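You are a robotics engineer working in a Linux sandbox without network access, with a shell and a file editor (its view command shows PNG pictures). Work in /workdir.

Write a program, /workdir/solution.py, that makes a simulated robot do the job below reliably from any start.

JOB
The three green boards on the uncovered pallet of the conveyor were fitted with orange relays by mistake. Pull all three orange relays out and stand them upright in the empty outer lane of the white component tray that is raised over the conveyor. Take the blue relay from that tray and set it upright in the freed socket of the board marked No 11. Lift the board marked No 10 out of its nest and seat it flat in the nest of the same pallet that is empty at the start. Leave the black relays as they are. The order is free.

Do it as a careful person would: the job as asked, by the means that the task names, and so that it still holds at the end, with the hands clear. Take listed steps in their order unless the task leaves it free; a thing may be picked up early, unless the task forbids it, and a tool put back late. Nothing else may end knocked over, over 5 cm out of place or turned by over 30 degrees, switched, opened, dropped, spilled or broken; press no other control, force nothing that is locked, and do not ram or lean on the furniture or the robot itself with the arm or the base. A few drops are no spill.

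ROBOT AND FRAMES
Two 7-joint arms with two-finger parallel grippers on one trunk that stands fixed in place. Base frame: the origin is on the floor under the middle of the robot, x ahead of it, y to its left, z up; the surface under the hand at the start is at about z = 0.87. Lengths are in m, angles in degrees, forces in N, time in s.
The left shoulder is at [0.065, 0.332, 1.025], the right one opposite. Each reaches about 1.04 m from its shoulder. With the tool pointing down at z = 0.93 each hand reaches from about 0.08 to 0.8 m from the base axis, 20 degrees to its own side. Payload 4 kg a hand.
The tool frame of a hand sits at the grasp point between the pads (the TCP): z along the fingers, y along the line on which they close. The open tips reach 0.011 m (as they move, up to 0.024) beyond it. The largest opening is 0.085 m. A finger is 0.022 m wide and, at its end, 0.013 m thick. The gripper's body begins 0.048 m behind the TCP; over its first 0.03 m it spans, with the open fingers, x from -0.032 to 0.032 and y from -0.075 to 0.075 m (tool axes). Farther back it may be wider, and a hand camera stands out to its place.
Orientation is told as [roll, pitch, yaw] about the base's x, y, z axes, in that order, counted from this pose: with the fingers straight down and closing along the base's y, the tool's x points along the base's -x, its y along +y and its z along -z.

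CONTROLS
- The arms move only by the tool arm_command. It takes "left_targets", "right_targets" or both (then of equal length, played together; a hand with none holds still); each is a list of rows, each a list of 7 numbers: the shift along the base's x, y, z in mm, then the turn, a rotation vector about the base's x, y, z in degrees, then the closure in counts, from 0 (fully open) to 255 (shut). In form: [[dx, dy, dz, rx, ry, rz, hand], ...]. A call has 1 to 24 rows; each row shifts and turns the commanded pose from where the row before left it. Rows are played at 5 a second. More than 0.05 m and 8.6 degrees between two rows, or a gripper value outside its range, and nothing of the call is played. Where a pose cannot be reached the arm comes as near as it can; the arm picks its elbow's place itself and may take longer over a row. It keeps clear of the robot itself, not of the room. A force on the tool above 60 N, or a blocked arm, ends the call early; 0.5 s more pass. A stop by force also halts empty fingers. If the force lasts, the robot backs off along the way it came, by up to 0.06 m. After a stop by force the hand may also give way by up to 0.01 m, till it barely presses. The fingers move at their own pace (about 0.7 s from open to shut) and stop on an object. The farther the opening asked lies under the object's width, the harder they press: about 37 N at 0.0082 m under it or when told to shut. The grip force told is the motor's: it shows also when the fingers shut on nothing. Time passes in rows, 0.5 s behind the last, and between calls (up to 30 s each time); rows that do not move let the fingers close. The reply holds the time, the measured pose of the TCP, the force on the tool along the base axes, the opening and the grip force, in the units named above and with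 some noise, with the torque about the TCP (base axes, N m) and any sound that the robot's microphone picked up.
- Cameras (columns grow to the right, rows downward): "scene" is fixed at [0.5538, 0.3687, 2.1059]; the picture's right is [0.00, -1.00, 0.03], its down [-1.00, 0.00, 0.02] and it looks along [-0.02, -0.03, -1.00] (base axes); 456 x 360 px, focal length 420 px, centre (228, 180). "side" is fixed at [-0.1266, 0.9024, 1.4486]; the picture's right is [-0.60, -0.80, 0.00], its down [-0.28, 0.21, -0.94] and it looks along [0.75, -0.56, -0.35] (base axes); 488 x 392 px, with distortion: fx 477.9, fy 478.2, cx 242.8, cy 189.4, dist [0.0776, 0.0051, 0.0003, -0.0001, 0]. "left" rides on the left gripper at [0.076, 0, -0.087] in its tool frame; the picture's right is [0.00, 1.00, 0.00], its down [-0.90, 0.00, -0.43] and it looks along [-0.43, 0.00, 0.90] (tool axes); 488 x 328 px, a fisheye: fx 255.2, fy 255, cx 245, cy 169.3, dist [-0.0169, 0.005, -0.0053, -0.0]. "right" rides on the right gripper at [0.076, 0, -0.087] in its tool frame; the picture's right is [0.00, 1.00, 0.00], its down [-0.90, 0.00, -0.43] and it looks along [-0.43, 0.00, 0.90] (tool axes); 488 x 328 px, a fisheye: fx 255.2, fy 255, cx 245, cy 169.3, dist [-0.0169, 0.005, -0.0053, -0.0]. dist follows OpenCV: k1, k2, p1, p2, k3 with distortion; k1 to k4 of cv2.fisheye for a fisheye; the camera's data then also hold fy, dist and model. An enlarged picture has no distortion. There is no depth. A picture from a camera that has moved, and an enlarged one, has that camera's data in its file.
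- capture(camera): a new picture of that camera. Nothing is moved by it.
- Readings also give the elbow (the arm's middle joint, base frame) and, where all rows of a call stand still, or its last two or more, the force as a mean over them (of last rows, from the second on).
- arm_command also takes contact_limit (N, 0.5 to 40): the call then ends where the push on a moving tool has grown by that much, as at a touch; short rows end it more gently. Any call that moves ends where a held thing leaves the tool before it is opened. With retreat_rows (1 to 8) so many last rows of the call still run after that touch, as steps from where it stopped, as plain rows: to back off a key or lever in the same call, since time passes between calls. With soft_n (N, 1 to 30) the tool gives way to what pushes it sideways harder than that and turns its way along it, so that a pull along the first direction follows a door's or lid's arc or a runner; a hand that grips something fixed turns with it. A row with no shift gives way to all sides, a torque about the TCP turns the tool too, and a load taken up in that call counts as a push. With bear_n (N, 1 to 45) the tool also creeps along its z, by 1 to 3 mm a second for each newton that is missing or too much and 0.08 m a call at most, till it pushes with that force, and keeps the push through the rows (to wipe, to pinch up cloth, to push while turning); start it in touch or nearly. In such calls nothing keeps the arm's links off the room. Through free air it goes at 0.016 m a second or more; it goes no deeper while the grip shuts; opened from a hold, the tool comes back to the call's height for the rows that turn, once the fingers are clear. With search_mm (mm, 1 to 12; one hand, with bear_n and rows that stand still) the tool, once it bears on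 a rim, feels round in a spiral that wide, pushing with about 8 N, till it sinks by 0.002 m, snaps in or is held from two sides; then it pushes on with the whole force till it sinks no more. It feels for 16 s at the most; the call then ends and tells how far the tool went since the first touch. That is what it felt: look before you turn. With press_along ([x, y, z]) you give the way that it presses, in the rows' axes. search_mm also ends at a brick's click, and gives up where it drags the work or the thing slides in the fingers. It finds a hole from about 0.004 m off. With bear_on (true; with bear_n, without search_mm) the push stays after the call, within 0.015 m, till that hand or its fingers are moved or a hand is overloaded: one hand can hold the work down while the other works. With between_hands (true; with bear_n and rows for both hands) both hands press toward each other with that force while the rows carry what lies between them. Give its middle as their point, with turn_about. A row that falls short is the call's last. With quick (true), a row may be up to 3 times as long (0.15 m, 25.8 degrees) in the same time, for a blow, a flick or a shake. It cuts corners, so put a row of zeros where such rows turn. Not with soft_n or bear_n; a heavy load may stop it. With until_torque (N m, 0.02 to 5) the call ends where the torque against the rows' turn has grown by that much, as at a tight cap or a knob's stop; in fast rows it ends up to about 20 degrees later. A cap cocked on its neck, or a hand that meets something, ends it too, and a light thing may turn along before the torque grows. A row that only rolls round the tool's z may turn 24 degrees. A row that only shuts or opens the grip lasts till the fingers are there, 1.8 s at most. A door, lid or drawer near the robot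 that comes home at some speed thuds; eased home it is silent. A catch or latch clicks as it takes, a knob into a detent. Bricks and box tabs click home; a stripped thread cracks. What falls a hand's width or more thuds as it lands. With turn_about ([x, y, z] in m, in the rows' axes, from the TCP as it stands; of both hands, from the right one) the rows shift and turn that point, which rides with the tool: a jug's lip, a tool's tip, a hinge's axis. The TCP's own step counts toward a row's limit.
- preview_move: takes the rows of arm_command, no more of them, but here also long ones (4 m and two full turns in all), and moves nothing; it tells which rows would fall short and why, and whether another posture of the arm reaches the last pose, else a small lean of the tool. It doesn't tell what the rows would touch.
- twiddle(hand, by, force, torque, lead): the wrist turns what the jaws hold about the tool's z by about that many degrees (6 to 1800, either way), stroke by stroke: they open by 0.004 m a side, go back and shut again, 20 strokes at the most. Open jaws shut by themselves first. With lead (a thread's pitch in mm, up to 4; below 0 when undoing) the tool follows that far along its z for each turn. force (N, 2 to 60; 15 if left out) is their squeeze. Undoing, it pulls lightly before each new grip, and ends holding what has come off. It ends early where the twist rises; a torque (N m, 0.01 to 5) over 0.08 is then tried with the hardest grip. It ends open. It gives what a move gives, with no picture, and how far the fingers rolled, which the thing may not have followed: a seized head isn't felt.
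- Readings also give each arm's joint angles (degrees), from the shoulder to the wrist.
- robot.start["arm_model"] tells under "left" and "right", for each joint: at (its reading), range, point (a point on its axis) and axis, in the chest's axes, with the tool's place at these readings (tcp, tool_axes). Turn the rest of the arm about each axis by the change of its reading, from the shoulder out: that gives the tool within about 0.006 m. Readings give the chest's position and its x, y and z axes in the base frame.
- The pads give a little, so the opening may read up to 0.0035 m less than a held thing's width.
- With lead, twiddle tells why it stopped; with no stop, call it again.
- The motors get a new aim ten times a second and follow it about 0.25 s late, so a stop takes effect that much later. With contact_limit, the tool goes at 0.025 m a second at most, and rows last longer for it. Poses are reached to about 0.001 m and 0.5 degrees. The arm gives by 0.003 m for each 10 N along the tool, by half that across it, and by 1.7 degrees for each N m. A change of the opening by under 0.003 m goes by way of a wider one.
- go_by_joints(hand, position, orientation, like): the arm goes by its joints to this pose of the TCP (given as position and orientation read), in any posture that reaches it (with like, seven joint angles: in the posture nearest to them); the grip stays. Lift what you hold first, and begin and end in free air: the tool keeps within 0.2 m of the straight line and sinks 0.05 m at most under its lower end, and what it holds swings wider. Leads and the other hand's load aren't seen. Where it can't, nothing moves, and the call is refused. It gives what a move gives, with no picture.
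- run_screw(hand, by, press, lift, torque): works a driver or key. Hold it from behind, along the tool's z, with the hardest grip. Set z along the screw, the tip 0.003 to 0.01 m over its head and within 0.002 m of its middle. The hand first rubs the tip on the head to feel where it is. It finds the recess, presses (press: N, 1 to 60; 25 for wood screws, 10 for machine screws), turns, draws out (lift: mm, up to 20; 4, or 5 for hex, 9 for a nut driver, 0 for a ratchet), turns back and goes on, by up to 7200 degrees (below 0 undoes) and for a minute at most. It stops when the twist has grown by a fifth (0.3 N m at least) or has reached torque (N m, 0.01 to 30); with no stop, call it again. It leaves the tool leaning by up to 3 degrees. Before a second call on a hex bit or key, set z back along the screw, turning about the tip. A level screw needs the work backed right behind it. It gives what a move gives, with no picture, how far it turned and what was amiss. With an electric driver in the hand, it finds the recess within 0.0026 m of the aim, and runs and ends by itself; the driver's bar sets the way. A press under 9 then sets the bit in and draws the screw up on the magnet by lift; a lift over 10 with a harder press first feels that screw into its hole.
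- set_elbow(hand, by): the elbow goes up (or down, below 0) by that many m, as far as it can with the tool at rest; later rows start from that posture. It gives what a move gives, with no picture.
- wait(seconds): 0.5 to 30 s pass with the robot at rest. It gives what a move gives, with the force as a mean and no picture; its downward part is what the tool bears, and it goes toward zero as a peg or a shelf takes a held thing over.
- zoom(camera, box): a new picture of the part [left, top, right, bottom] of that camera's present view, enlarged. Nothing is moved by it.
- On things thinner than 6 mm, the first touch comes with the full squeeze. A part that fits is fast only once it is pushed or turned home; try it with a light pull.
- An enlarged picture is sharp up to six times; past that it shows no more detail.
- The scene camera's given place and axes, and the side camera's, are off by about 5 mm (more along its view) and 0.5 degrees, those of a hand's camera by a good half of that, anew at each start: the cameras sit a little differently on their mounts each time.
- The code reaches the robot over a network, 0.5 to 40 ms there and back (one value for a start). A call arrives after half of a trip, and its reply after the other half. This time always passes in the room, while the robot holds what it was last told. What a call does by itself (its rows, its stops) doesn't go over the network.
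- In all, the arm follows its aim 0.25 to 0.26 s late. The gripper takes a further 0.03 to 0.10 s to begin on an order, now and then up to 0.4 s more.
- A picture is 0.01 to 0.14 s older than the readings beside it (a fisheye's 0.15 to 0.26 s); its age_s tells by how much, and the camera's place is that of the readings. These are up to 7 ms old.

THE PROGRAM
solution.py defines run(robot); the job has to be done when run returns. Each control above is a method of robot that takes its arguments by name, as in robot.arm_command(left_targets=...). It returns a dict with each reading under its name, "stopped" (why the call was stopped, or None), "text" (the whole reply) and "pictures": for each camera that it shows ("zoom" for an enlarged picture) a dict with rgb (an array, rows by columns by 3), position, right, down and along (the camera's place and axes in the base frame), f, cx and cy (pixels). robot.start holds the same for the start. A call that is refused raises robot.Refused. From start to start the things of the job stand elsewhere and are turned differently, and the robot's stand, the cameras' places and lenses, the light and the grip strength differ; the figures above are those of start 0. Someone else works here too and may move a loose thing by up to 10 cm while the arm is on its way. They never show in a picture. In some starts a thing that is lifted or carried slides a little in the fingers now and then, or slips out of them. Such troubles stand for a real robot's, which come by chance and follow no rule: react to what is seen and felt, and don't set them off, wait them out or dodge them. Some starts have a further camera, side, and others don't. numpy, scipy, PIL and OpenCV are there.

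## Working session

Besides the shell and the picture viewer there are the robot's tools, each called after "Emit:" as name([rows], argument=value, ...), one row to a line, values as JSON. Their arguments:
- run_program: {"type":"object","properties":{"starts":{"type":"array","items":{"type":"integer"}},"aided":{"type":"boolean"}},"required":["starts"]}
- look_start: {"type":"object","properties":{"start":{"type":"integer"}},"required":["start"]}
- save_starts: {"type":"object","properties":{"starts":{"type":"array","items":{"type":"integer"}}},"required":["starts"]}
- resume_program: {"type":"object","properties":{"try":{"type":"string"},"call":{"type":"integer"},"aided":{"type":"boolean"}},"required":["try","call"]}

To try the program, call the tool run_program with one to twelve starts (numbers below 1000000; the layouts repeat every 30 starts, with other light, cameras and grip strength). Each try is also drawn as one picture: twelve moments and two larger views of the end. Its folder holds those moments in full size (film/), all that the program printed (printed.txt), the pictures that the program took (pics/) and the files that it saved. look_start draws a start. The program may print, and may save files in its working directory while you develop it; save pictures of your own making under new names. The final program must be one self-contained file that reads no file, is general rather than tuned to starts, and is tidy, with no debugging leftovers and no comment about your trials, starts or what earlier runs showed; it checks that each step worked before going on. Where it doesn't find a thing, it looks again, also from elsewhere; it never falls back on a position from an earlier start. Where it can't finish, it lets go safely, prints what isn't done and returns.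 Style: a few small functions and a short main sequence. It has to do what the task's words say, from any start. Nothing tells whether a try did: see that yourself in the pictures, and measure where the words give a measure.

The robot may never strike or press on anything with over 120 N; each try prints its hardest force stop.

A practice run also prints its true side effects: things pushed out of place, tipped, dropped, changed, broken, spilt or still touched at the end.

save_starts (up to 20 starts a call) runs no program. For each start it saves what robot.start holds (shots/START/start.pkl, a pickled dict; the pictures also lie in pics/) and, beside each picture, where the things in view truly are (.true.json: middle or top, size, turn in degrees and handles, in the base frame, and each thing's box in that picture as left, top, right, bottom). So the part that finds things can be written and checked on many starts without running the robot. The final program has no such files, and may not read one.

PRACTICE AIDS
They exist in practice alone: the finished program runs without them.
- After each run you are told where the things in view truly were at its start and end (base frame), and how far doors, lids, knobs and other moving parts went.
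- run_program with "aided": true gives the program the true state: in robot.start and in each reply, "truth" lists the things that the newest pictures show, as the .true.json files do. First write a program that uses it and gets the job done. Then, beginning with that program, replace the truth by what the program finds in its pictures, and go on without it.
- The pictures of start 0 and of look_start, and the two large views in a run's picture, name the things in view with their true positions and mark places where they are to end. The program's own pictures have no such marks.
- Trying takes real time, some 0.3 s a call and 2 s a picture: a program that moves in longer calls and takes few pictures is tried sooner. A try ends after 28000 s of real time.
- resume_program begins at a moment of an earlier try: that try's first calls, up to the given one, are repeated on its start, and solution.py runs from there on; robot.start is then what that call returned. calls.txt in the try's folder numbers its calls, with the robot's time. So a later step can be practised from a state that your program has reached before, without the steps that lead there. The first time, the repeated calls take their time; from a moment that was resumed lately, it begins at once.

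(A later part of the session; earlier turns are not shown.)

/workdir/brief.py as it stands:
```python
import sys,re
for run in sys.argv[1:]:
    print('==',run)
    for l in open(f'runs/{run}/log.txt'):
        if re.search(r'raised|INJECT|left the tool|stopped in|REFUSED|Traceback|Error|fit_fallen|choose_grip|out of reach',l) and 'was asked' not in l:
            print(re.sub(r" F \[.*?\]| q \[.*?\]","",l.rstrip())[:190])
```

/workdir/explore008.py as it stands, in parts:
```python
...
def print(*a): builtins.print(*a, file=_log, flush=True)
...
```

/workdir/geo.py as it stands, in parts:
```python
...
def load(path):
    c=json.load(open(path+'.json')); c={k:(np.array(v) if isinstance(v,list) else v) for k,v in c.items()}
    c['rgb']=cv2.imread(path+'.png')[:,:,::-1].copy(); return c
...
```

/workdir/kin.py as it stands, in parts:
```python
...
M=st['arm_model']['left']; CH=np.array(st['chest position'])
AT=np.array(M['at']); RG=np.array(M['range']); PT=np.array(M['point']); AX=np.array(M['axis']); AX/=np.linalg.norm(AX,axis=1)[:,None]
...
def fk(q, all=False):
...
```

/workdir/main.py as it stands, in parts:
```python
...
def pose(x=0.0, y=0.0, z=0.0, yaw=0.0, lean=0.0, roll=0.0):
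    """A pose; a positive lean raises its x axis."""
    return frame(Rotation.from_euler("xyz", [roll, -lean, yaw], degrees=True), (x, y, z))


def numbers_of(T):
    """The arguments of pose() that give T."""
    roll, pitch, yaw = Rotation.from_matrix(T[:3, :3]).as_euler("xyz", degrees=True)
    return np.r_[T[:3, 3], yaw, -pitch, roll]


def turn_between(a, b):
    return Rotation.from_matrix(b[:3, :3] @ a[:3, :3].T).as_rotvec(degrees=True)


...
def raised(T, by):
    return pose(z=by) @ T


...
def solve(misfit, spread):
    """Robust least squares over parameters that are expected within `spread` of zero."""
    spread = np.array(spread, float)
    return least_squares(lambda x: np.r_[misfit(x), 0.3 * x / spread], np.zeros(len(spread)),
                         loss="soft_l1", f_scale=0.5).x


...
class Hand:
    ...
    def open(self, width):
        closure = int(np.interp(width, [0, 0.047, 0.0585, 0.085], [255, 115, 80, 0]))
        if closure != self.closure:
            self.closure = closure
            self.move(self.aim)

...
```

```bash
cd /workdir && python3 brief.py 016_start7 016_start8 | cut -c1-150; for r in 016_start1 016_start5 016_start7 016_start8 015_start3 015_start4; do echo == $r; grep -A1 -E "left the tool|INJECT" runs/$r/log.txt | sed -E 's/ q \[[^]]*\]//; s/ F \[[^]]*\]//' | grep -v '^--' | sed -E "s/\('circu[^)]*\),? ?//g; s/stopped in //; s/\(left hand\): the held thing left.*//" | cut -c1-140; done
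```

```text
== 016_start7
  * choose_grip [] -> [<667.3 299.7 968.1 | r0.1 l30.0 y-0.1>, 1]
60 arm 75.8 [0.6612, 0.3908, 1.1556] [0.1, 30.3, -179.8] w 0.0001 INJECTED drop in row 4 of 12
  ! locate_relay raised it is not where it was
  ! locate_relay raised it is not where it was
  ! locate_relay raised it is not where it was
  ! locate_relay raised it is not where it was
  ! locate_relay raised it is not where it was
  ! locate_relay raised it is not where it was
  ! locate_relay raised it is not where it was
  * choose_grip [] -> [<544.0 741.2 1098.8 | r0.1 l30.0 y-0.1>, 1]
  * choose_grip [] -> [<517.5 112.6 967.9 | r0.5 l30.0 y-0.3>, 1]
257 arm 277.3 [0.6635, 0.3406, 1.153] [-0.2, 30.0, -180.0] w 0.0002 INJECTED drop in row 6 of 15
  * fit_fallen [orange] -> <578.8 219.0 951.7 | r-4.4 l6.2 y35.9>
  * choose_grip [] -> [<572.2 216.2 971.8 | r-5.0 l29.9 y37.9>, 1]
295 arm 316.0 [0.6443, 0.2757, 1.1205] [0.9, 30.2, -170.5] w 0.0 INJECTED drop in row 8 of 15
  * fit_fallen [orange] -> <587.1 214.4 952.9 | r3.1 l10.5 y-17.4>
  * choose_grip [] -> [<578.2 216.1 971.6 | r4.0 l39.9 y-19.4>, 1]
  * choose_grip [] -> [<517.6 299.5 967.9 | r-0.7 l30.0 y0.6>, 1]
361 arm 385.8 [0.5928, 0.2967, 1.1531] [0.3, 29.7, -179.6] w 0.0002 INJECTED drop in row 3 of 13
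  * choose_grip [] -> [<559.0 295.9 973.0 | r-0.7 l30.0 y1.2>, 1]
== 016_start8
  * choose_grip [] -> [<667.1 300.0 968.8 | r-0.2 l30.0 y0.1>, 1]
60 arm 75.3 [0.669, 0.2988, 1.1117] [0.2, 30.3, -179.9] w 0.0001 INJECTED drop in row 1 of 12
  * fit_fallen [orange] -> <685.6 326.9 953.6 | r-0.6 l-6.3 y82.1>
  * choose_grip [] -> [<684.4 320.0 973.7 | r-0.7 l30.0 y82.5>, 1]
  * choose_grip [] -> [<544.0 717.4 1099.4 | r0.2 l30.0 y-0.1>, 1]
  * choose_grip [] -> [<517.4 112.8 968.4 | r0.1 l30.0 y-0.2>, 1]
179 arm 202.8 [0.5966, 0.5126, 1.1529] [0.2, 30.0, 180.0] w 0.0 INJECTED drop in row 9 of 14
  * choose_grip [] -> [<517.2 299.5 969.0 | r0.2 l30.0 y-0.1>, 1]
230 arm 255.7 [0.5954, 0.3371, 1.1545] [0.2, 29.8, 179.9] w 0.0 INJECTED drop in row 4 of 13
  * fit_fallen [orange] -> <570.9 295.8 960.7 | r0.8 l-74.9 y-169.6>
  * choose_grip [] -> [<562.0 294.3 979.4 | r-0.3 l40.0 y9.8>, 1]
292 arm 324.6 [0.6367, 0.1316, 1.0242] [-0.4, -11.6, -107.1] w 0.0002 INJECTED drop in row 14 of 21
  * fit_fallen [orange] -> <641.9 137.6 952.0 | r-2.2 l-14.3 y-98.5>
  * choose_grip [] -> [<643.7 144.4 972.1 | r-2.5 l30.0 y-96.7>, 1]
353 arm 394.9 [0.6246, 0.1998, 1.072] [1.8, 30.2, 119.0] w 0.0001 stopped in row 8 (left hand): the held thing left the tool; the commanded pose is no
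  * fit_fallen [orange] -> <659.6 133.2 951.8 | r-6.2 l-9.9 y-124.1>
  * choose_grip [] -> [<657.5 126.2 971.8 | r7.1 l29.8 y53.5>, 1]
== 016_start1
59 arm 73.1 [0.6633, 0.4244, 1.1544] [0.4, 30.0, 180.0] w 0.0 INJECTED drop in row 5 of 12
      truth 59 [('relay', 683, 733, 826, -122, 90)]
122 arm 137.7 [0.5487, 0.6215, 1.1555] [-0.4, 30.0, 179.9] w 0.0001 INJECTED drop in row 1 of 15
      truth 122 [('relay', 546, 737, 1079, -88, 0)]
224 arm 252.0 [0.5468, 0.7049, 1.1546] [1.0, 29.8, -93.7] w 0.0 INJECTED drop in row 12 of 24
      truth 224 [('relay', 547, 728, 1079, -105, 0)]
281 arm 317.8 [0.585, 0.2586, 1.1333] [0.2, 30.1, 165.2] w 0.0002 INJECTED drop in row 11 of 24
      truth 281 [('relay', 523, 300, 948, -90, 0), ('relay', 579, 274, 957, -163, 32)]
416 arm 467.3 [0.593, 0.2306, 1.0242] [4.1, 22.6, 173.6] w 0.0 row 7 
      truth 416 [('relay', 577, 270, 957, -158, 36)]
692 arm 782.1 [0.6259, 0.2518, 1.1211] [0.1, 29.7, 179.9] w 0.0 row 7 
      truth 692 [('relay', 683, 733, 826, -122, 90), ('relay', 553, 169, 953, -93, 17)]
782 arm 879.0 [0.5928, 0.5725, 1.1528] [0.2, 28.6, -179.6] w 0.0 row 13 
      truth 782 [('relay', 511, 423, 876, 86, 150), ('relay', 671, 601, 1079, -91, 0)]
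== 016_start5
59 arm 72.3 [0.6642, 0.4326, 1.1532] [0.0, 30.6, 179.9] w 0.0002 INJECTED drop in row 5 of 12
      truth 59 [('relay', 680, 253, 948, 70, 180), ]
172 arm 174.9 [0.6676, 0.1638, 1.0255] [-0.6, 4.4, -98.8] w 0.0001 INJECTED drop in row 4 of 13
      truth 172 [('relay', 666, 133, 951, 91, 110)]
216 arm 226.7 [0.6602, 0.076, 0.9949] [-0.4, 0.3, 95.2] w 0.0 row 4 
      truth 216 [('relay', 662, 78, 947, 81, 90)]
256 arm 278.4 [0.6575, 0.0939, 1.0234] [-0.4, 54.7, 89.7] w 0.0 INJECTED drop in row 7 of 10
      truth 256 [('relay', 659, 59, 947, 6, 90)]
322 arm 352.9 [0.6623, 0.2433, 1.1235] [-0.1, 30.2, -179.9] w 0.0 INJECTED drop in row 9 of 15
      truth 322 [('relay', 642, 108, 946, -81, 0)]
350 arm 385.9 [0.6353, 0.1105, 1.0112] [0.3, 30.5, -170.6] w 0.0 row 2 
352 arm 388.9 [0.6321, 0.1084, 1.047] [0.3, 30.0, -170.8] w 0.0466 
437 arm 470.0 [0.5679, 0.3937, 1.1548] [-0.2, 29.7, 179.6] w 0.0 row 10 
      truth 437 [('relay', 545, 618, 1080, 157, 90)]
567 arm 598.4 [0.5948, 0.3363, 1.156] [-0.1, 29.8, -179.7] w 0.0 row 9 
      truth 567 [('relay', 524, 300, 948, -90, 0), ('relay', 506, 223, 959, -139, 93), ]
1049 arm 1082.4 [0.6007, 0.406, 1.1517] [-0.1, 30.3, -179.7] w 0.0 row 9 
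      truth 1049 [('relay', 590, 292, 954, -83, 14)]
== 016_start7
60 arm 75.8 [0.6612, 0.3908, 1.1556] [0.1, 30.3, -179.8] w 0.0001 INJECTED drop in row 4 of 12
      truth 60 [('relay', 650, 505, 835, -158, 90), ]
257 arm 277.3 [0.6635, 0.3406, 1.153] [-0.2, 30.0, -180.0] w 0.0002 INJECTED drop in row 6 of 15
      truth 257 [('relay', 579, 219, 952, -55, 8), ]
295 arm 316.0 [0.6443, 0.2757, 1.1205] [0.9, 30.2, -170.5] w 0.0 INJECTED drop in row 8 of 15
      truth 295 [('relay', 587, 215, 953, -107, 11)]
361 arm 385.8 [0.5928, 0.2967, 1.1531] [0.3, 29.7, -179.6] w 0.0002 INJECTED drop in row 3 of 13
      truth 361 [('relay', 566, 296, 953, -89, 5)]
== 016_start8
60 arm 75.3 [0.669, 0.2988, 1.1117] [0.2, 30.3, -179.9] w 0.0001 INJECTED drop in row 1 of 12
      truth 60 [('relay', 686, 327, 953, -8, 6), ]
179 arm 202.8 [0.5966, 0.5126, 1.1529] [0.2, 30.0, 180.0] w 0.0 INJECTED drop in row 9 of 14
      truth 179 [('relay', 552, 546, 826, -74, 90)]
230 arm 255.7 [0.5954, 0.3371, 1.1545] [0.2, 29.8, 179.9] w 0.0 INJECTED drop in row 4 of 13
      truth 230 [('relay', 571, 296, 961, -81, 76)]
292 arm 324.6 [0.6367, 0.1316, 1.0242] [-0.4, -11.6, -107.1] w 0.0002 INJECTED drop in row 14 of 21
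      truth 292 [('relay', 642, 138, 952, -8, 15)]
353 arm 394.9 [0.6246, 0.1998, 1.072] [1.8, 30.2, 119.0] w 0.0001 row 8 
      truth 353 [('relay', 660, 133, 952, -33, 12)]
== 015_start3
60 arm 81.8 [0.6659, 0.4879, 1.1654] [-0.1, 29.8, -179.6] w 0.0 row 12 
      truth 60 [('relay', 525, 350, 948, -90, 0), ('relay', 692, 696, 826, 95, 90), ]
187 arm 216.8 [0.544, 0.4109, 1.0962] [0.0, 30.2, -179.6] w 0.0001 row 7 
      truth 187 [('relay', 508, 357, 954, -104, 0)]
== 015_start4
62 arm 83.6 [0.664, 0.3603, 1.1268] [0.4, 30.1, -179.4] w 0.0001 row 8 
      truth 62 [('relay', 674, 337, 951, 89, 90)]
104 arm 134.7 [0.6662, 0.2143, 1.0234] [0.0, 9.6, -91.2] w 0.0002 row 7 
      truth 104 [('relay', 674, 236, 949, 144, 177), ]
419 arm 489.4 [0.5392, 0.0876, 1.022] [-0.3, 29.7, 91.5] w 0.0 row 4 
      truth 419 [('relay', 552, 111, 946, 132, 0)]
```

View /workdir/start0/pics/000_scene.png

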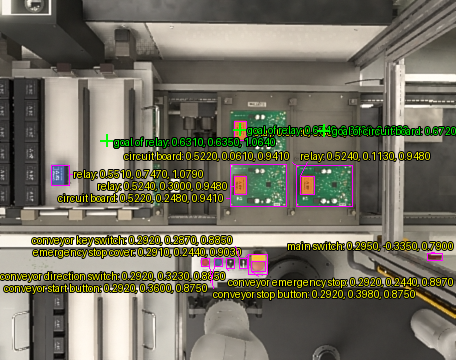

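```bash
cd /workdir && ls runs/016_start7 runs/016_start7/film; python3 -c "
import json
for x in json.load(open('shots/0/pics/000_scene.true.json')): print({k:(v if not isinstance(v,list) else [round(a,3) if isinstance(a,float) else a for a in v]) for k,v in x.items() if k!='box'})
" 2>&1 | cut -c1-220 | head -50
```

```text
runs/016_start7:
calls.txt
film
film.png
log.txt
pics
printed.txt
solution.py
views.pkl

runs/016_start7/film:
00_0s.png
01_21s.png
02_51s.png
03_76s.png
04_98s.png
05_123s.png
06_161s.png
07_203s.png
08_252s.png
09_311s.png
10_405s.png
11_492s.png
Traceback (most recent call last):
  File "<string>", line 3, in <module>
    for x in json.load(open('shots/0/pics/000_scene.true.json')): print({k:(v if not isinstance(v,list) else [round(a,3) if isinstance(a,float) else a for a in v]) for k,v in x.items() if k!='box'})
                                                                                                                                                                               ^^^^^^^
AttributeError: 'str' object has no attribute 'items'
```

```bash
cd /workdir && python3 -c "
import cv2,numpy as np,pickle
s=pickle.load(open('shots/0/start.pkl','rb'))
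a=s['pictures']['scene']['rgb'][...,::-1]; b=s['pictures']['side']['rgb'][...,::-1]
a=cv2.resize(a[40:330,0:400],None,fx=2.4,fy=2.4,interpolation=cv2.INTER_CUBIC)
cv2.imwrite('v/m1.png',a)
b=cv2.resize(b[100:392,60:420],None,fx=2.6,fy=2.6,interpolation=cv2.INTER_CUBIC)
cv2.imwrite('v/m2.png',b)
"
```

```text
(no output)
```

View /workdir/v/m1.png

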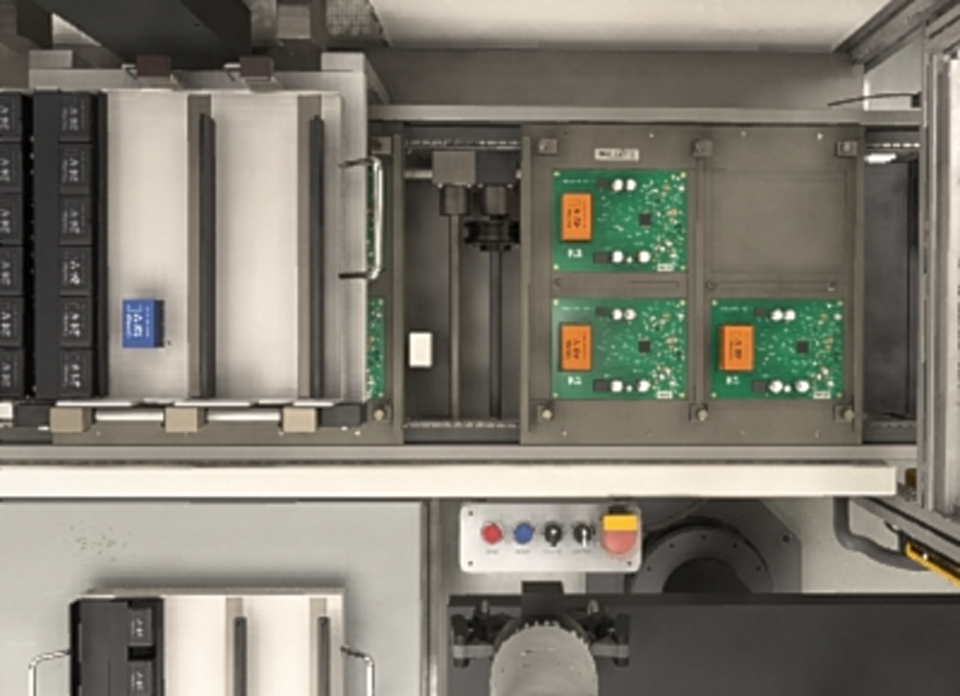

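View /workdir/v/m2.png

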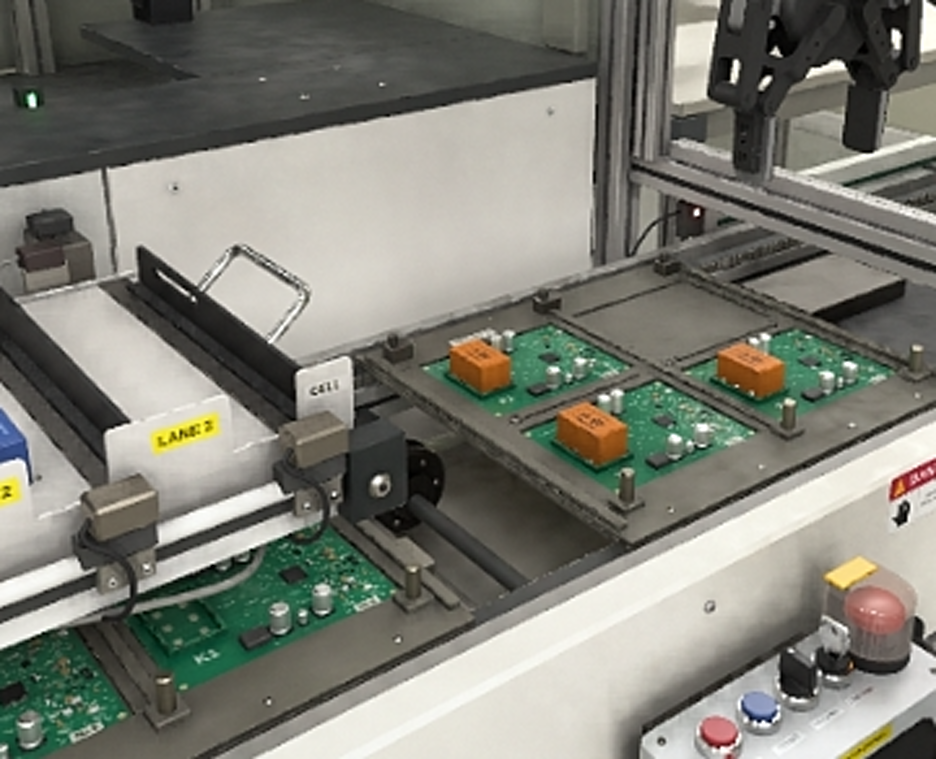

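```bash
cd /workdir && cat > t_elbow.py <<'EOF'
from main import *
import kin
def fkT(q):
    p,R=kin.fk(q); T=np.eye(4); T[:3,:3]=R; T[:3,3]=p; return T@pose(yaw=180)
def J(q):
    T=fkT(q); out=[]
    for i in range(7):
        d=q.copy(); d[i]+=0.01; U=fkT(d); out.append(np.r_[(U-T)[:3,3],np.radians(turn_between(T,U))]/np.radians(0.01))
    return np.array(out).T
def follow(q,goals):
    q=np.array(q,float); tr=[]
    for g in goals:
        a,b=numbers_of(fkT(q)),numbers_of(g)
        n=int(max(np.linalg.norm((b-a)[:3])/0.02,abs(b-a)[3:].sum()/4))+1
        for x in np.linspace(a,b,n+1)[1:]:
            G=pose(*x)
            for _ in range(3):
                T=fkT(q); e=np.r_[(G-T)[:3,3],np.radians(turn_between(T,G))]; j=J(q)
                q=q+np.degrees(j.T@np.linalg.solve(j@j.T+1e-4*np.eye(6),e))
            tr.append(kin.fk(q,True)[2][3])
    return q,np.array(tr)
if __name__=='__main__':
    q,_=follow([-41,28,23,58,-37,81,62],[pose(0.5466,0.7307,1.139,92.6,30)]); print(q.round(), 'log: [-4, 39, 57, 52, -12, 80, -46]')
    via=pose(0.57,0.296,1.154,lean=30)
    for q3 in (-25,0,25):
      for src in (pose(0.55,0.72,1.154,90,30),pose(0.55,0.72,1.154,-90,0),pose(0.55,0.62,1.154,-120,30),pose(0.55,0.62,1.154,130,30),pose(0.5,0.42,1.154,-90,-10),pose(0.5,0.25,1.02,-120,30),pose(0.5,0.25,1.02,120,30)):
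        for dst in (pose(0.657,0.09,1.02,-90,55),pose(0.657,0.09,1.02,90,-25)):
            H=pose(*src[:3,3],0,30)
            r=least_squares(lambda q:np.r_[(fkT(q)-H)[:3,3]*1000,turn_between(fkT(q),H),q[2]-q3],[0,20,q3,80,0,60,0]).x
            q1,t1=follow(r,[src]); q2,t2=follow(q1,([via] if src[1,3]>0.4 else [])+[dst,raised(dst,-0.045)])
            t=np.r_[t1,t2]
            print(q3,numbers_of(src)[[0,1,3,4]].round(2),numbers_of(dst)[3:5].round(),q1[:3].round(),q2.round(),'elbow min z %.2f'%t[:,2].min(),'end',t[-1].round(2))
EOF
python3 t_elbow.py; python3 -c "
import numpy as np,kin
print(kin.fk(np.array([152,-73,83,66,44,72,52.]),True)[2][3], kin.RG)"
```

```text
[ -5.  40.  57.  50. -12.  82. -46.] log: [-4, 39, 57, 52, -12, 80, -46]
-25 [ 0.55  0.72 90.   30.  ] [-90.  55.] [-22.  33.   8.] [-21.  58. -46.  67. -20.  60.  94.] elbow min z 1.25 end [0.39 0.47 1.25]
-25 [ 0.55  0.72 90.   30.  ] [ 90. -25.] [-22.  33.   8.] [   4.   46.  -14.   56.  -15.   73. -100.] elbow min z 1.31 end [0.36 0.31 1.32]
-25 [  0.55   0.72 -90.    -0.  ] [-90.  55.] [-28.  56. -76.] [ 29.  80. -85. -70.  47. 128. 110.] elbow min z 1.10 end [0.43 0.14 1.1 ]
-25 [  0.55   0.72 -90.    -0.  ] [ 90. -25.] [-28.  56. -76.] [ 36.  75. -75. -58.  69. 119. -76.] elbow min z 1.10 end [0.39 0.1  1.14]
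-25 [   0.55    0.62 -120.     30.  ] [-90.  55.] [ 163.  -64. -152.] [ 157.  -99. -138.  -70.   77.  -92.  221.] elbow min z 0.96 end [0.45 0.48 0.96]
-25 [   0.55    0.62 -120.     30.  ] [ 90. -25.] [ 163.  -64. -152.] [ 165.  -77. -116.  -58.   75.  -99.   39.] elbow min z 1.08 end [0.46 0.42 1.11]
-25 [  0.55   0.62 130.    30.  ] [-90.  55.] [-15.  52.  10.] [-22.  58. -47.  67. -19.  60.  94.] elbow min z 1.25 end [0.39 0.47 1.25]
-25 [  0.55   0.62 130.    30.  ] [ 90. -25.] [-15.  52.  10.] [   4.   46.  -15.   56.  -14.   73. -100.] elbow min z 1.28 end [0.36 0.32 1.32]
-25 [  0.5    0.42 -90.   -10.  ] [-90.  55.] [-27.  21. -36.] [-24.  61. -54.  67. -11.  59.  89.] elbow min z 1.24 end [0.39 0.49 1.24]
-25 [  0.5    0.42 -90.   -10.  ] [ 90. -25.] [-27.  21. -36.] [   2.   47.  -20.   56.  -10.   72. -103.] elbow min z 1.31 end [0.37 0.33 1.31]
-25 [   0.5     0.25 -120.     30.  ] [-90.  55.] [-29.  38. -42.] [-20.  56. -42.  67. -24.  61.  96.] elbow min z 1.26 end [0.38 0.46 1.26]
-25 [   0.5     0.25 -120.     30.  ] [ 90. -25.] [-29.  38. -42.] [ 11.  45.   2.  57. -27.  75. -94.] elbow min z 1.30 end [0.35 0.28 1.32]
-25 [  0.5    0.25 120.    30.  ] [-90.  55.] [19. 37. -6.] [ -28.   84. -101.   67.   46.   68.   54.] elbow min z 1.08 end [0.42 0.54 1.08]
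-25 [  0.5    0.25 120.    30.  ] [ 90. -25.] [19. 37. -6.] [  -1.   48.  -27.   56.   -4.   72. -106.] elbow min z 1.31 end [0.37 0.34 1.31]
0 [ 0.55  0.72 90.   30.  ] [-90.  55.] [-12.  35.  32.] [-10.  51. -18.  68. -45.  69. 108.] elbow min z 1.29 end [0.38 0.39 1.29]
0 [ 0.55  0.72 90.   30.  ] [ 90. -25.] [-12.  35.  32.] [ 14.  45.   9.  57. -32.  77. -91.] elbow min z 1.32 end [0.35 0.26 1.32]
0 [  0.55   0.72 -90.    -0.  ] [-90.  55.] [-33.  53.  86.] [  29.   70.   82.   70. -117.  121.  116.] elbow min z 1.14 end [0.41 0.15 1.16]
0 [  0.55   0.72 -90.    -0.  ] [ 90. -25.] [-33.  53.  86.] [  38.   70.   99.   58. -102.  116.  -75.] elbow min z 1.14 end [0.38 0.1  1.17]
0 [   0.55    0.62 -120.     30.  ] [-90.  55.] [-17.  66. -35.] [  27.   88.  -70.  -70. -155.  225.  -82.] elbow min z 1.02 end [0.44 0.15 1.04]
0 [   0.55    0.62 -120.     30.  ] [ 90. -25.] [-17.  66. -35.] [  35.   78.  -68.  -58. -119.  237. -258.] elbow min z 1.02 end [0.4  0.1  1.12]
0 [  0.55   0.62 130.    30.  ] [-90.  55.] [-13.  52.  30.] [-11.  51. -20.  68. -43.  68. 107.] elbow min z 1.28 end [0.38 0.4  1.29]
0 [  0.55   0.62 130.    30.  ] [ 90. -25.] [-13.  52.  30.] [ 13.  45.   6.  57. -30.  76. -92.] elbow min z 1.28 end [0.35 0.27 1.32]
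0 [  0.5    0.42 -90.   -10.  ] [-90.  55.] [-10.  18.  -8.] [-14.  52. -27.  68. -38.  65. 104.] elbow min z 1.28 end [0.38 0.42 1.28]
0 [  0.5    0.42 -90.   -10.  ] [ 90. -25.] [-10.  18.  -8.] [ 11.  45.   1.  57. -26.  75. -94.] elbow min z 1.32 end [0.36 0.28 1.32]
0 [   0.5     0.25 -120.     30.  ] [-90.  55.] [-12.  32. -10.] [ -8.  50. -14.  68. -48.  70. 110.] elbow min z 1.29 end [0.38 0.38 1.29]
0 [   0.5     0.25 -120.     30.  ] [ 90. -25.] [-12.  32. -10.] [ 21.  46.  25.  57. -44.  81. -85.] elbow min z 1.29 end [0.35 0.23 1.31]
0 [  0.5    0.25 120.    30.  ] [-90.  55.] [30. 37. 16.] [-28.  82. -98.  67.  42.  66.  56.] elbow min z 1.09 end [0.42 0.54 1.09]
0 [  0.5    0.25 120.    30.  ] [ 90. -25.] [30. 37. 16.] [  8.  46.  -6.  56. -21.  74. -97.] elbow min z 1.32 end [0.36 0.3  1.32]
25 [ 0.55  0.72 90.   30.  ] [-90.  55.] [-3. 39. 58.] [  4.  49.  11.  69. -65.  80. 117.] elbow min z 1.30 end [0.38 0.31 1.3 ]
25 [ 0.55  0.72 90.   30.  ] [ 90. -25.] [-3. 39. 58.] [ 26.  48.  36.  58. -51.  84. -82.] elbow min z 1.30 end [0.35 0.2  1.3 ]
25 [  0.55   0.72 -90.    -0.  ] [-90.  55.] [-37.  53.  86.] [  29.   71.   84.   70. -119.  122.  115.] elbow min z 1.15 end [0.41 0.14 1.15]
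25 [  0.55   0.72 -90.    -0.  ] [ 90. -25.] [-37.  53.  86.] [  38.   70.  100.   58. -103.  117.  -75.] elbow min z 1.16 end [0.38 0.1  1.16]
25 [   0.55    0.62 -120.     30.  ] [-90.  55.] [ 25. 163.  23.] [-16. 102.  31. 292. 267.  98.  41.] elbow min z 0.62 end [0.45 0.45 0.94]
25 [   0.55    0.62 -120.     30.  ] [ 90. -25.] [ 25. 163.  23.] [  -6.   85.   42.  305.  277.  112. -142.] elbow min z 0.62 end [0.48 0.38 1.05]
25 [  0.55   0.62 130.    30.  ] [-90.  55.] [-10.  53.  54.] [  2.  49.   7.  69. -62.  79. 116.] elbow min z 1.28 end [0.38 0.32 1.3 ]
25 [  0.55   0.62 130.    30.  ] [ 90. -25.] [-10.  53.  54.] [ 24.  47.  32.  58. -49.  83. -83.] elbow min z 1.28 end [0.35 0.21 1.31]
25 [  0.5    0.42 -90.   -10.  ] [-90.  55.] [ 8. 18. 20.] [ -1.  49.   1.  69. -58.  76. 114.] elbow min z 1.30 end [0.38 0.34 1.3 ]
25 [  0.5    0.42 -90.   -10.  ] [ 90. -25.] [ 8. 18. 20.] [ 21.  46.  26.  57. -44.  81. -85.] elbow min z 1.31 end [0.35 0.22 1.31]
25 [   0.5     0.25 -120.     30.  ] [-90.  55.] [ 3. 32. 15.] [  3.  49.   9.  69. -64.  80. 116.] elbow min z 1.30 end [0.38 0.32 1.3 ]
25 [   0.5     0.25 -120.     30.  ] [ 90. -25.] [ 3. 32. 15.] [ 29.  50.  46.  58. -59.  88. -79.] elbow min z 1.28 end [0.35 0.18 1.29]
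25 [  0.5    0.25 120.    30.  ] [-90.  55.] [42. 41. 40.] [-29.  80. -94.  67.  37.  64.  59.] elbow min z 1.11 end [0.42 0.54 1.11]
25 [  0.5    0.25 120.    30.  ] [ 90. -25.] [42. 41. 40.] [ 18.  46.  17.  57. -38.  79. -88.] elbow min z 1.32 end [0.35 0.24 1.32]
[0.41879363 0.50820579 1.15370608] [[-175.  175.]
 [-126.  126.]
 [-175.  175.]
 [   2.  145.]
 [-175.  175.]
 [-117.  117.]
 [-175.  175.]]
```

```bash
cd /workdir && cat > t_elbow2.py <<'EOF'
from t_elbow import *
import sys
from multiprocessing import Pool
def one(a):
    q3,xy,yaw,lean,d,mode=a
    src=pose(*xy,1.02,yaw,lean); dst=pose(0.657-0.05*(xy[0]<0.5),0.09,1.02,*d)
    H=pose(*src[:3,3],0,25)
    r=least_squares(lambda q:np.r_[(fkT(q)-H)[:3,3]*1000,turn_between(fkT(q),H),q[2]-q3],[0,20,q3,80,0,60,0]).x
    q1,t1=follow(r,[src])
    mid=[pose(*dst[:3,3],d[0],min(d[1],mode))] if mode else []
    q2,t2=follow(q1,mid+[dst,raised(dst,-0.045)])
    t=np.r_[t1,t2]; i=t[:,2].argmin()
    return (round(t[i,2],2),round(t[i,1],2),a,q2.round().tolist())
if __name__=='__main__':
  for mode in (0,30,20):
    A=[(q3,xy,yaw,lean,d,mode) for q3 in (-25,0) for xy in ((0.46,0.25),(0.5,0.05),(0.67,0.3)) for yaw in (-120,-60,0,60,120) for lean in (-10,40) for d in ((-90,55),(90,-25))]
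    with Pool(8) as p: R=sorted(p.map(one,A))
    print(mode); [print('  ',r) for r in R[:8]]
EOF
nproc; time python3 t_elbow2.py
```

```text
2
0
   (np.float64(0.9), np.float64(0.33), (-25, (0.5, 0.05), 120, 40, (-90, 55), 0), [-3.0, 106.0, 3.0, -68.0, -70.0, 116.0, 43.0])
   (np.float64(0.92), np.float64(0.41), (0, (0.5, 0.05), 120, 40, (-90, 55), 0), [-10.0, 105.0, 19.0, -68.0, -83.0, 106.0, 41.0])
   (np.float64(0.93), np.float64(0.43), (0, (0.67, 0.3), 120, 40, (-90, 55), 0), [-14.0, 103.0, 26.0, -68.0, -89.0, 102.0, 41.0])
   (np.float64(1.0), np.float64(0.24), (0, (0.5, 0.05), 120, 40, (90, -25), 0), [13.0, 93.0, -7.0, -57.0, -25.0, 135.0, -122.0])
   (np.float64(1.0), np.float64(0.25), (0, (0.67, 0.3), 120, 40, (90, -25), 0), [11.0, 93.0, -3.0, -57.0, -31.0, 134.0, -125.0])
   (np.float64(1.01), np.float64(0.15), (0, (0.67, 0.3), -120, -10, (90, -25), 0), [-11.0, 78.0, -111.0, 55.0, 74.0, 95.0, -140.0])
   (np.float64(1.01), np.float64(0.2), (-25, (0.5, 0.05), 120, 40, (90, -25), 0), [19.0, 92.0, -21.0, -57.0, -4.0, 137.0, -110.0])
   (np.float64(1.02), np.float64(0.18), (0, (0.5, 0.05), -120, -10, (90, -25), 0), [21.0, 91.0, -26.0, -57.0, 4.0, 137.0, -106.0])
30
   (np.float64(0.9), np.float64(0.34), (-25, (0.5, 0.05), 120, 40, (-90, 55), 30), [-1.0, 107.0, -1.0, -68.0, -67.0, 118.0, 44.0])
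   (np.float64(0.91), np.float64(0.39), (0, (0.5, 0.05), 120, 40, (-90, 55), 30), [-8.0, 105.0, 13.0, -68.0, -79.0, 110.0, 42.0])
   (np.float64(0.92), np.float64(0.41), (0, (0.67, 0.3), 120, 40, (-90, 55), 30), [-11.0, 104.0, 19.0, -68.0, -83.0, 106.0, 41.0])
   (np.float64(1.0), np.float64(0.24), (0, (0.5, 0.05), 120, 40, (90, -25), 30), [13.0, 93.0, -7.0, -57.0, -25.0, 135.0, -122.0])
   (np.float64(1.0), np.float64(0.25), (0, (0.67, 0.3), 120, 40, (90, -25), 30), [11.0, 93.0, -3.0, -57.0, -31.0, 134.0, -125.0])
   (np.float64(1.01), np.float64(0.15), (0, (0.67, 0.3), -120, -10, (90, -25), 30), [-11.0, 78.0, -111.0, 55.0, 74.0, 95.0, -140.0])
   (np.float64(1.01), np.float64(0.2), (-25, (0.5, 0.05), 120, 40, (90, -25), 30), [19.0, 92.0, -21.0, -57.0, -4.0, 137.0, -110.0])
   (np.float64(1.02), np.float64(0.18), (0, (0.5, 0.05), -120, -10, (90, -25), 30), [21.0, 91.0, -26.0, -57.0, 4.0, 137.0, -106.0])
20
   (np.float64(0.9), np.float64(0.34), (-25, (0.5, 0.05), 120, 40, (-90, 55), 20), [-1.0, 107.0, -1.0, -68.0, -67.0, 118.0, 44.0])
   (np.float64(0.91), np.float64(0.39), (0, (0.5, 0.05), 120, 40, (-90, 55), 20), [-8.0, 105.0, 13.0, -68.0, -78.0, 110.0, 42.0])
   (np.float64(0.92), np.float64(0.41), (0, (0.67, 0.3), 120, 40, (-90, 55), 20), [-10.0, 105.0, 18.0, -68.0, -83.0, 106.0, 41.0])
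   (np.float64(1.0), np.float64(0.24), (0, (0.5, 0.05), 120, 40, (90, -25), 20), [13.0, 93.0, -7.0, -57.0, -25.0, 135.0, -122.0])
   (np.float64(1.0), np.float64(0.25), (0, (0.67, 0.3), 120, 40, (90, -25), 20), [11.0, 93.0, -3.0, -57.0, -31.0, 134.0, -125.0])
   (np.float64(1.01), np.float64(0.15), (0, (0.67, 0.3), -120, -10, (90, -25), 20), [-11.0, 78.0, -111.0, 55.0, 74.0, 95.0, -140.0])
   (np.float64(1.01), np.float64(0.2), (-25, (0.5, 0.05), 120, 40, (90, -25), 20), [19.0, 92.0, -21.0, -57.0, -4.0, 137.0, -110.0])
   (np.float64(1.02), np.float64(0.18), (0, (0.5, 0.05), -120, -10, (90, -25), 20), [21.0, 91.0, -26.0, -57.0, 4.0, 137.0, -106.0])
real	3m20.857s
user	6m27.861s
sys	0m0.778s
```

```bash
cd /workdir && cat > t_elbow2.py <<'EOF'
from main import *
import kin
from multiprocessing import Pool
K=np.array([[[0,-a[2],a[1]],[a[2],0,-a[0]],[-a[1],a[0],0]] for a in kin.AX]); K2=K@K
F=np.diag([-1.,-1,1]); TCP=np.array(kin.M['tcp'])
def fkJ(q):
    R=np.eye(3); t=np.zeros(3); P=[];A=[]
    for i in range(7):
        P.append(R@kin.PT[i]+t); A.append(R@kin.AX[i]); d=np.radians(q[i]-kin.AT[i])
        Ri=np.eye(3)+np.sin(d)*K[i]+(1-np.cos(d))*K2[i]; t=t+R@(kin.PT[i]-Ri@kin.PT[i]); R=R@Ri
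    p=R@TCP+t; A=np.array(A); P=np.array(P)
    return p+kin.CH,R@F,np.r_[np.cross(A,p-P).T,A.T],P[3]+kin.CH
def follow(q,start,goals):
    q=np.array(q,float); tr=[]; a=numbers_of(start)
    for g in goals:
        b=numbers_of(g); n=int(max(np.linalg.norm((b-a)[:3])/0.03,abs(b-a)[3:].sum()/6))+1
        for x in np.linspace(a,b,n+1)[1:]:
            G=pose(*x)
            for _ in range(2):
                p,R,j,el=fkJ(q); D=G[:3,:3]@R.T; e=np.r_[G[:3,3]-p,0.5*np.array([D[2,1]-D[1,2],D[0,2]-D[2,0],D[1,0]-D[0,1]])]
                q=q+np.degrees(j.T@np.linalg.solve(j@j.T+1e-4*np.eye(6),e))
            tr.append(np.r_[el,q])
        a=b
    return q,np.array(tr)
def start(H,q3):
    def f(q):
        p,R,_,_=fkJ(q); return np.r_[(p-H[:3,3])*1000,Rotation.from_matrix(R@H[:3,:3].T).as_rotvec(degrees=True),q[2]-q3]
    return least_squares(f,[0,20,q3,80,0,60,0]).x
def ok(t): return t[:,6].min()>3 and abs(t[:,8]).max()<117 and abs(t[:,9]).max()<175
def one(a):
    q3,xy,yaw,lean,d,mode=a
    src=pose(*xy,1.02,yaw,lean); dst=pose(0.657-0.05*(xy[0]<0.5),0.09,1.02,*d)
    H=pose(*src[:3,3],0,25)
    q1,t1=follow(start(H,q3),H,[src])
    if not ok(t1): return None
    mid=[pose(*dst[:3,3],d[0],min(d[1],mode))] if mode>0 else [pose(*(src+dst)[:3,3]/2,0,-mode)] if mode<0 else []
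    q2,t2=follow(q1,src,mid+[dst,raised(dst,-0.045)])
    t=np.r_[t1,t2]; i=t[:,2].argmin()
    return (float(round(t[i,2],2)),float(round(t[i,1],2)),bool(ok(t2)),a,q1[2].round().item(),q2.round().tolist())
if __name__=='__main__':
  for mode in (0,30,-20):
    A=[(q3,xy,yaw,lean,d,mode) for q3 in (-25,0) for xy in ((0.46,0.25),(0.5,0.05),(0.67,0.3)) for yaw in (-120,-80,0,80,120) for lean in (-10,15,40) for d in ((-90,55),(90,-25))]
    with Pool(2) as p: R=sorted(r for r in p.map(one,A) if r)
    print(mode,len(R),'bad',sum(not r[2] for r in R),'low',sum(r[0]<1.22 for r in R)); [print('  ',r) for r in R[:9]]
EOF
time python3 t_elbow2.py
```

```text
0 168 bad 10 low 52
   (1.0, 0.19, False, (0, (0.67, 0.3), -80, -10, (90, -25), 0), -12.0, [29.0, 87.0, -45.0, -58.0, 32.0, 134.0, -90.0])
   (1.02, 0.2, False, (0, (0.67, 0.3), -120, -10, (90, -25), 0), -22.0, [34.0, 80.0, -63.0, -58.0, 56.0, 126.0, -80.0])
   (1.03, 0.16, False, (-25, (0.67, 0.3), 0, -10, (90, -25), 0), -21.0, [25.0, 90.0, -34.0, -57.0, 16.0, 136.0, -99.0])
   (1.04, 0.14, False, (-25, (0.5, 0.05), -120, -10, (90, -25), 0), -52.0, [27.0, 88.0, -41.0, -58.0, 26.0, 135.0, -94.0])
   (1.04, 0.15, False, (-25, (0.67, 0.3), -120, 15, (90, -25), 0), -53.0, [26.0, 89.0, -37.0, -58.0, 20.0, 136.0, -97.0])
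   (1.06, 0.15, False, (-25, (0.67, 0.3), -80, -10, (90, -25), 0), -35.0, [35.0, 79.0, -67.0, -58.0, 60.0, 124.0, -79.0])
   (1.08, 0.54, True, (-25, (0.67, 0.3), 80, 40, (-90, 55), 0), 9.0, [-28.0, 83.0, -100.0, 67.0, 45.0, 67.0, 55.0])
   (1.09, 0.16, False, (-25, (0.67, 0.3), -120, -10, (90, -25), 0), -45.0, [-14.0, 69.0, -91.0, 55.0, 55.0, 85.0, -135.0])
   (1.09, 0.54, True, (-25, (0.5, 0.05), 0, 40, (-90, 55), 0), -18.0, [-29.0, 82.0, -97.0, 67.0, 41.0, 66.0, 57.0])
30 168 bad 10 low 44
   (1.0, 0.19, False, (0, (0.67, 0.3), -80, -10, (90, -25), 30), -12.0, [29.0, 87.0, -45.0, -58.0, 32.0, 134.0, -90.0])
   (1.02, 0.2, False, (0, (0.67, 0.3), -120, -10, (90, -25), 30), -22.0, [34.0, 80.0, -63.0, -58.0, 56.0, 126.0, -80.0])
   (1.03, 0.16, False, (-25, (0.67, 0.3), 0, -10, (90, -25), 30), -21.0, [25.0, 90.0, -34.0, -57.0, 16.0, 136.0, -99.0])
   (1.04, 0.14, False, (-25, (0.5, 0.05), -120, -10, (90, -25), 30), -52.0, [27.0, 88.0, -41.0, -58.0, 26.0, 135.0, -94.0])
   (1.04, 0.15, False, (-25, (0.67, 0.3), -120, 15, (90, -25), 30), -53.0, [26.0, 89.0, -37.0, -58.0, 20.0, 136.0, -97.0])
   (1.06, 0.15, False, (-25, (0.67, 0.3), -80, -10, (90, -25), 30), -35.0, [35.0, 79.0, -67.0, -58.0, 60.0, 124.0, -79.0])
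   (1.09, 0.16, False, (-25, (0.67, 0.3), -120, -10, (90, -25), 30), -45.0, [-14.0, 69.0, -91.0, 55.0, 55.0, 85.0, -135.0])
   (1.14, 0.57, True, (-25, (0.46, 0.25), 120, 40, (-90, 55), 30), -11.0, [-34.0, 75.0, -88.0, 80.0, 30.0, 55.0, 59.0])
   (1.15, 0.57, True, (-25, (0.46, 0.25), 80, 40, (-90, 55), 30), -22.0, [-34.0, 74.0, -86.0, 80.0, 27.0, 54.0, 61.0])
-20 168 bad 0 low 40
   (1.13, 0.57, True, (-25, (0.46, 0.25), 80, 40, (-90, 55), -20), -22.0, [-34.0, 76.0, -90.0, 80.0, 33.0, 56.0, 57.0])
   (1.13, 0.57, True, (-25, (0.46, 0.25), 120, 40, (-90, 55), -20), -11.0, [-34.0, 76.0, -90.0, 80.0, 33.0, 56.0, 57.0])
   (1.14, 0.53, True, (-25, (0.5, 0.05), 120, 15, (-90, 55), -20), -1.0, [-29.0, 74.0, -83.0, 67.0, 24.0, 61.0, 66.0])
   (1.14, 0.54, True, (-25, (0.5, 0.05), 80, 15, (-90, 55), -20), -8.0, [-29.0, 74.0, -83.0, 67.0, 24.0, 61.0, 66.0])
   (1.14, 0.54, True, (-25, (0.5, 0.05), 80, 40, (-90, 55), -20), -2.0, [-29.0, 75.0, -84.0, 67.0, 25.0, 61.0, 66.0])
   (1.15, 0.53, True, (-25, (0.5, 0.05), -120, -10, (-90, 55), -20), -52.0, [-29.0, 74.0, -82.0, 67.0, 23.0, 60.0, 67.0])
   (1.15, 0.53, True, (-25, (0.5, 0.05), -120, 15, (-90, 55), -20), -64.0, [-29.0, 73.0, -81.0, 67.0, 22.0, 60.0, 68.0])
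   (1.15, 0.53, True, (-25, (0.5, 0.05), -120, 40, (-90, 55), -20), -78.0, [-29.0, 73.0, -81.0, 67.0, 21.0, 60.0, 68.0])
   (1.15, 0.53, True, (-25, (0.5, 0.05), -80, -10, (-90, 55), -20), -43.0, [-29.0, 74.0, -82.0, 67.0, 23.0, 60.0, 67.0])
real	0m24.255s
user	0m44.371s
sys	0m0.304s
```

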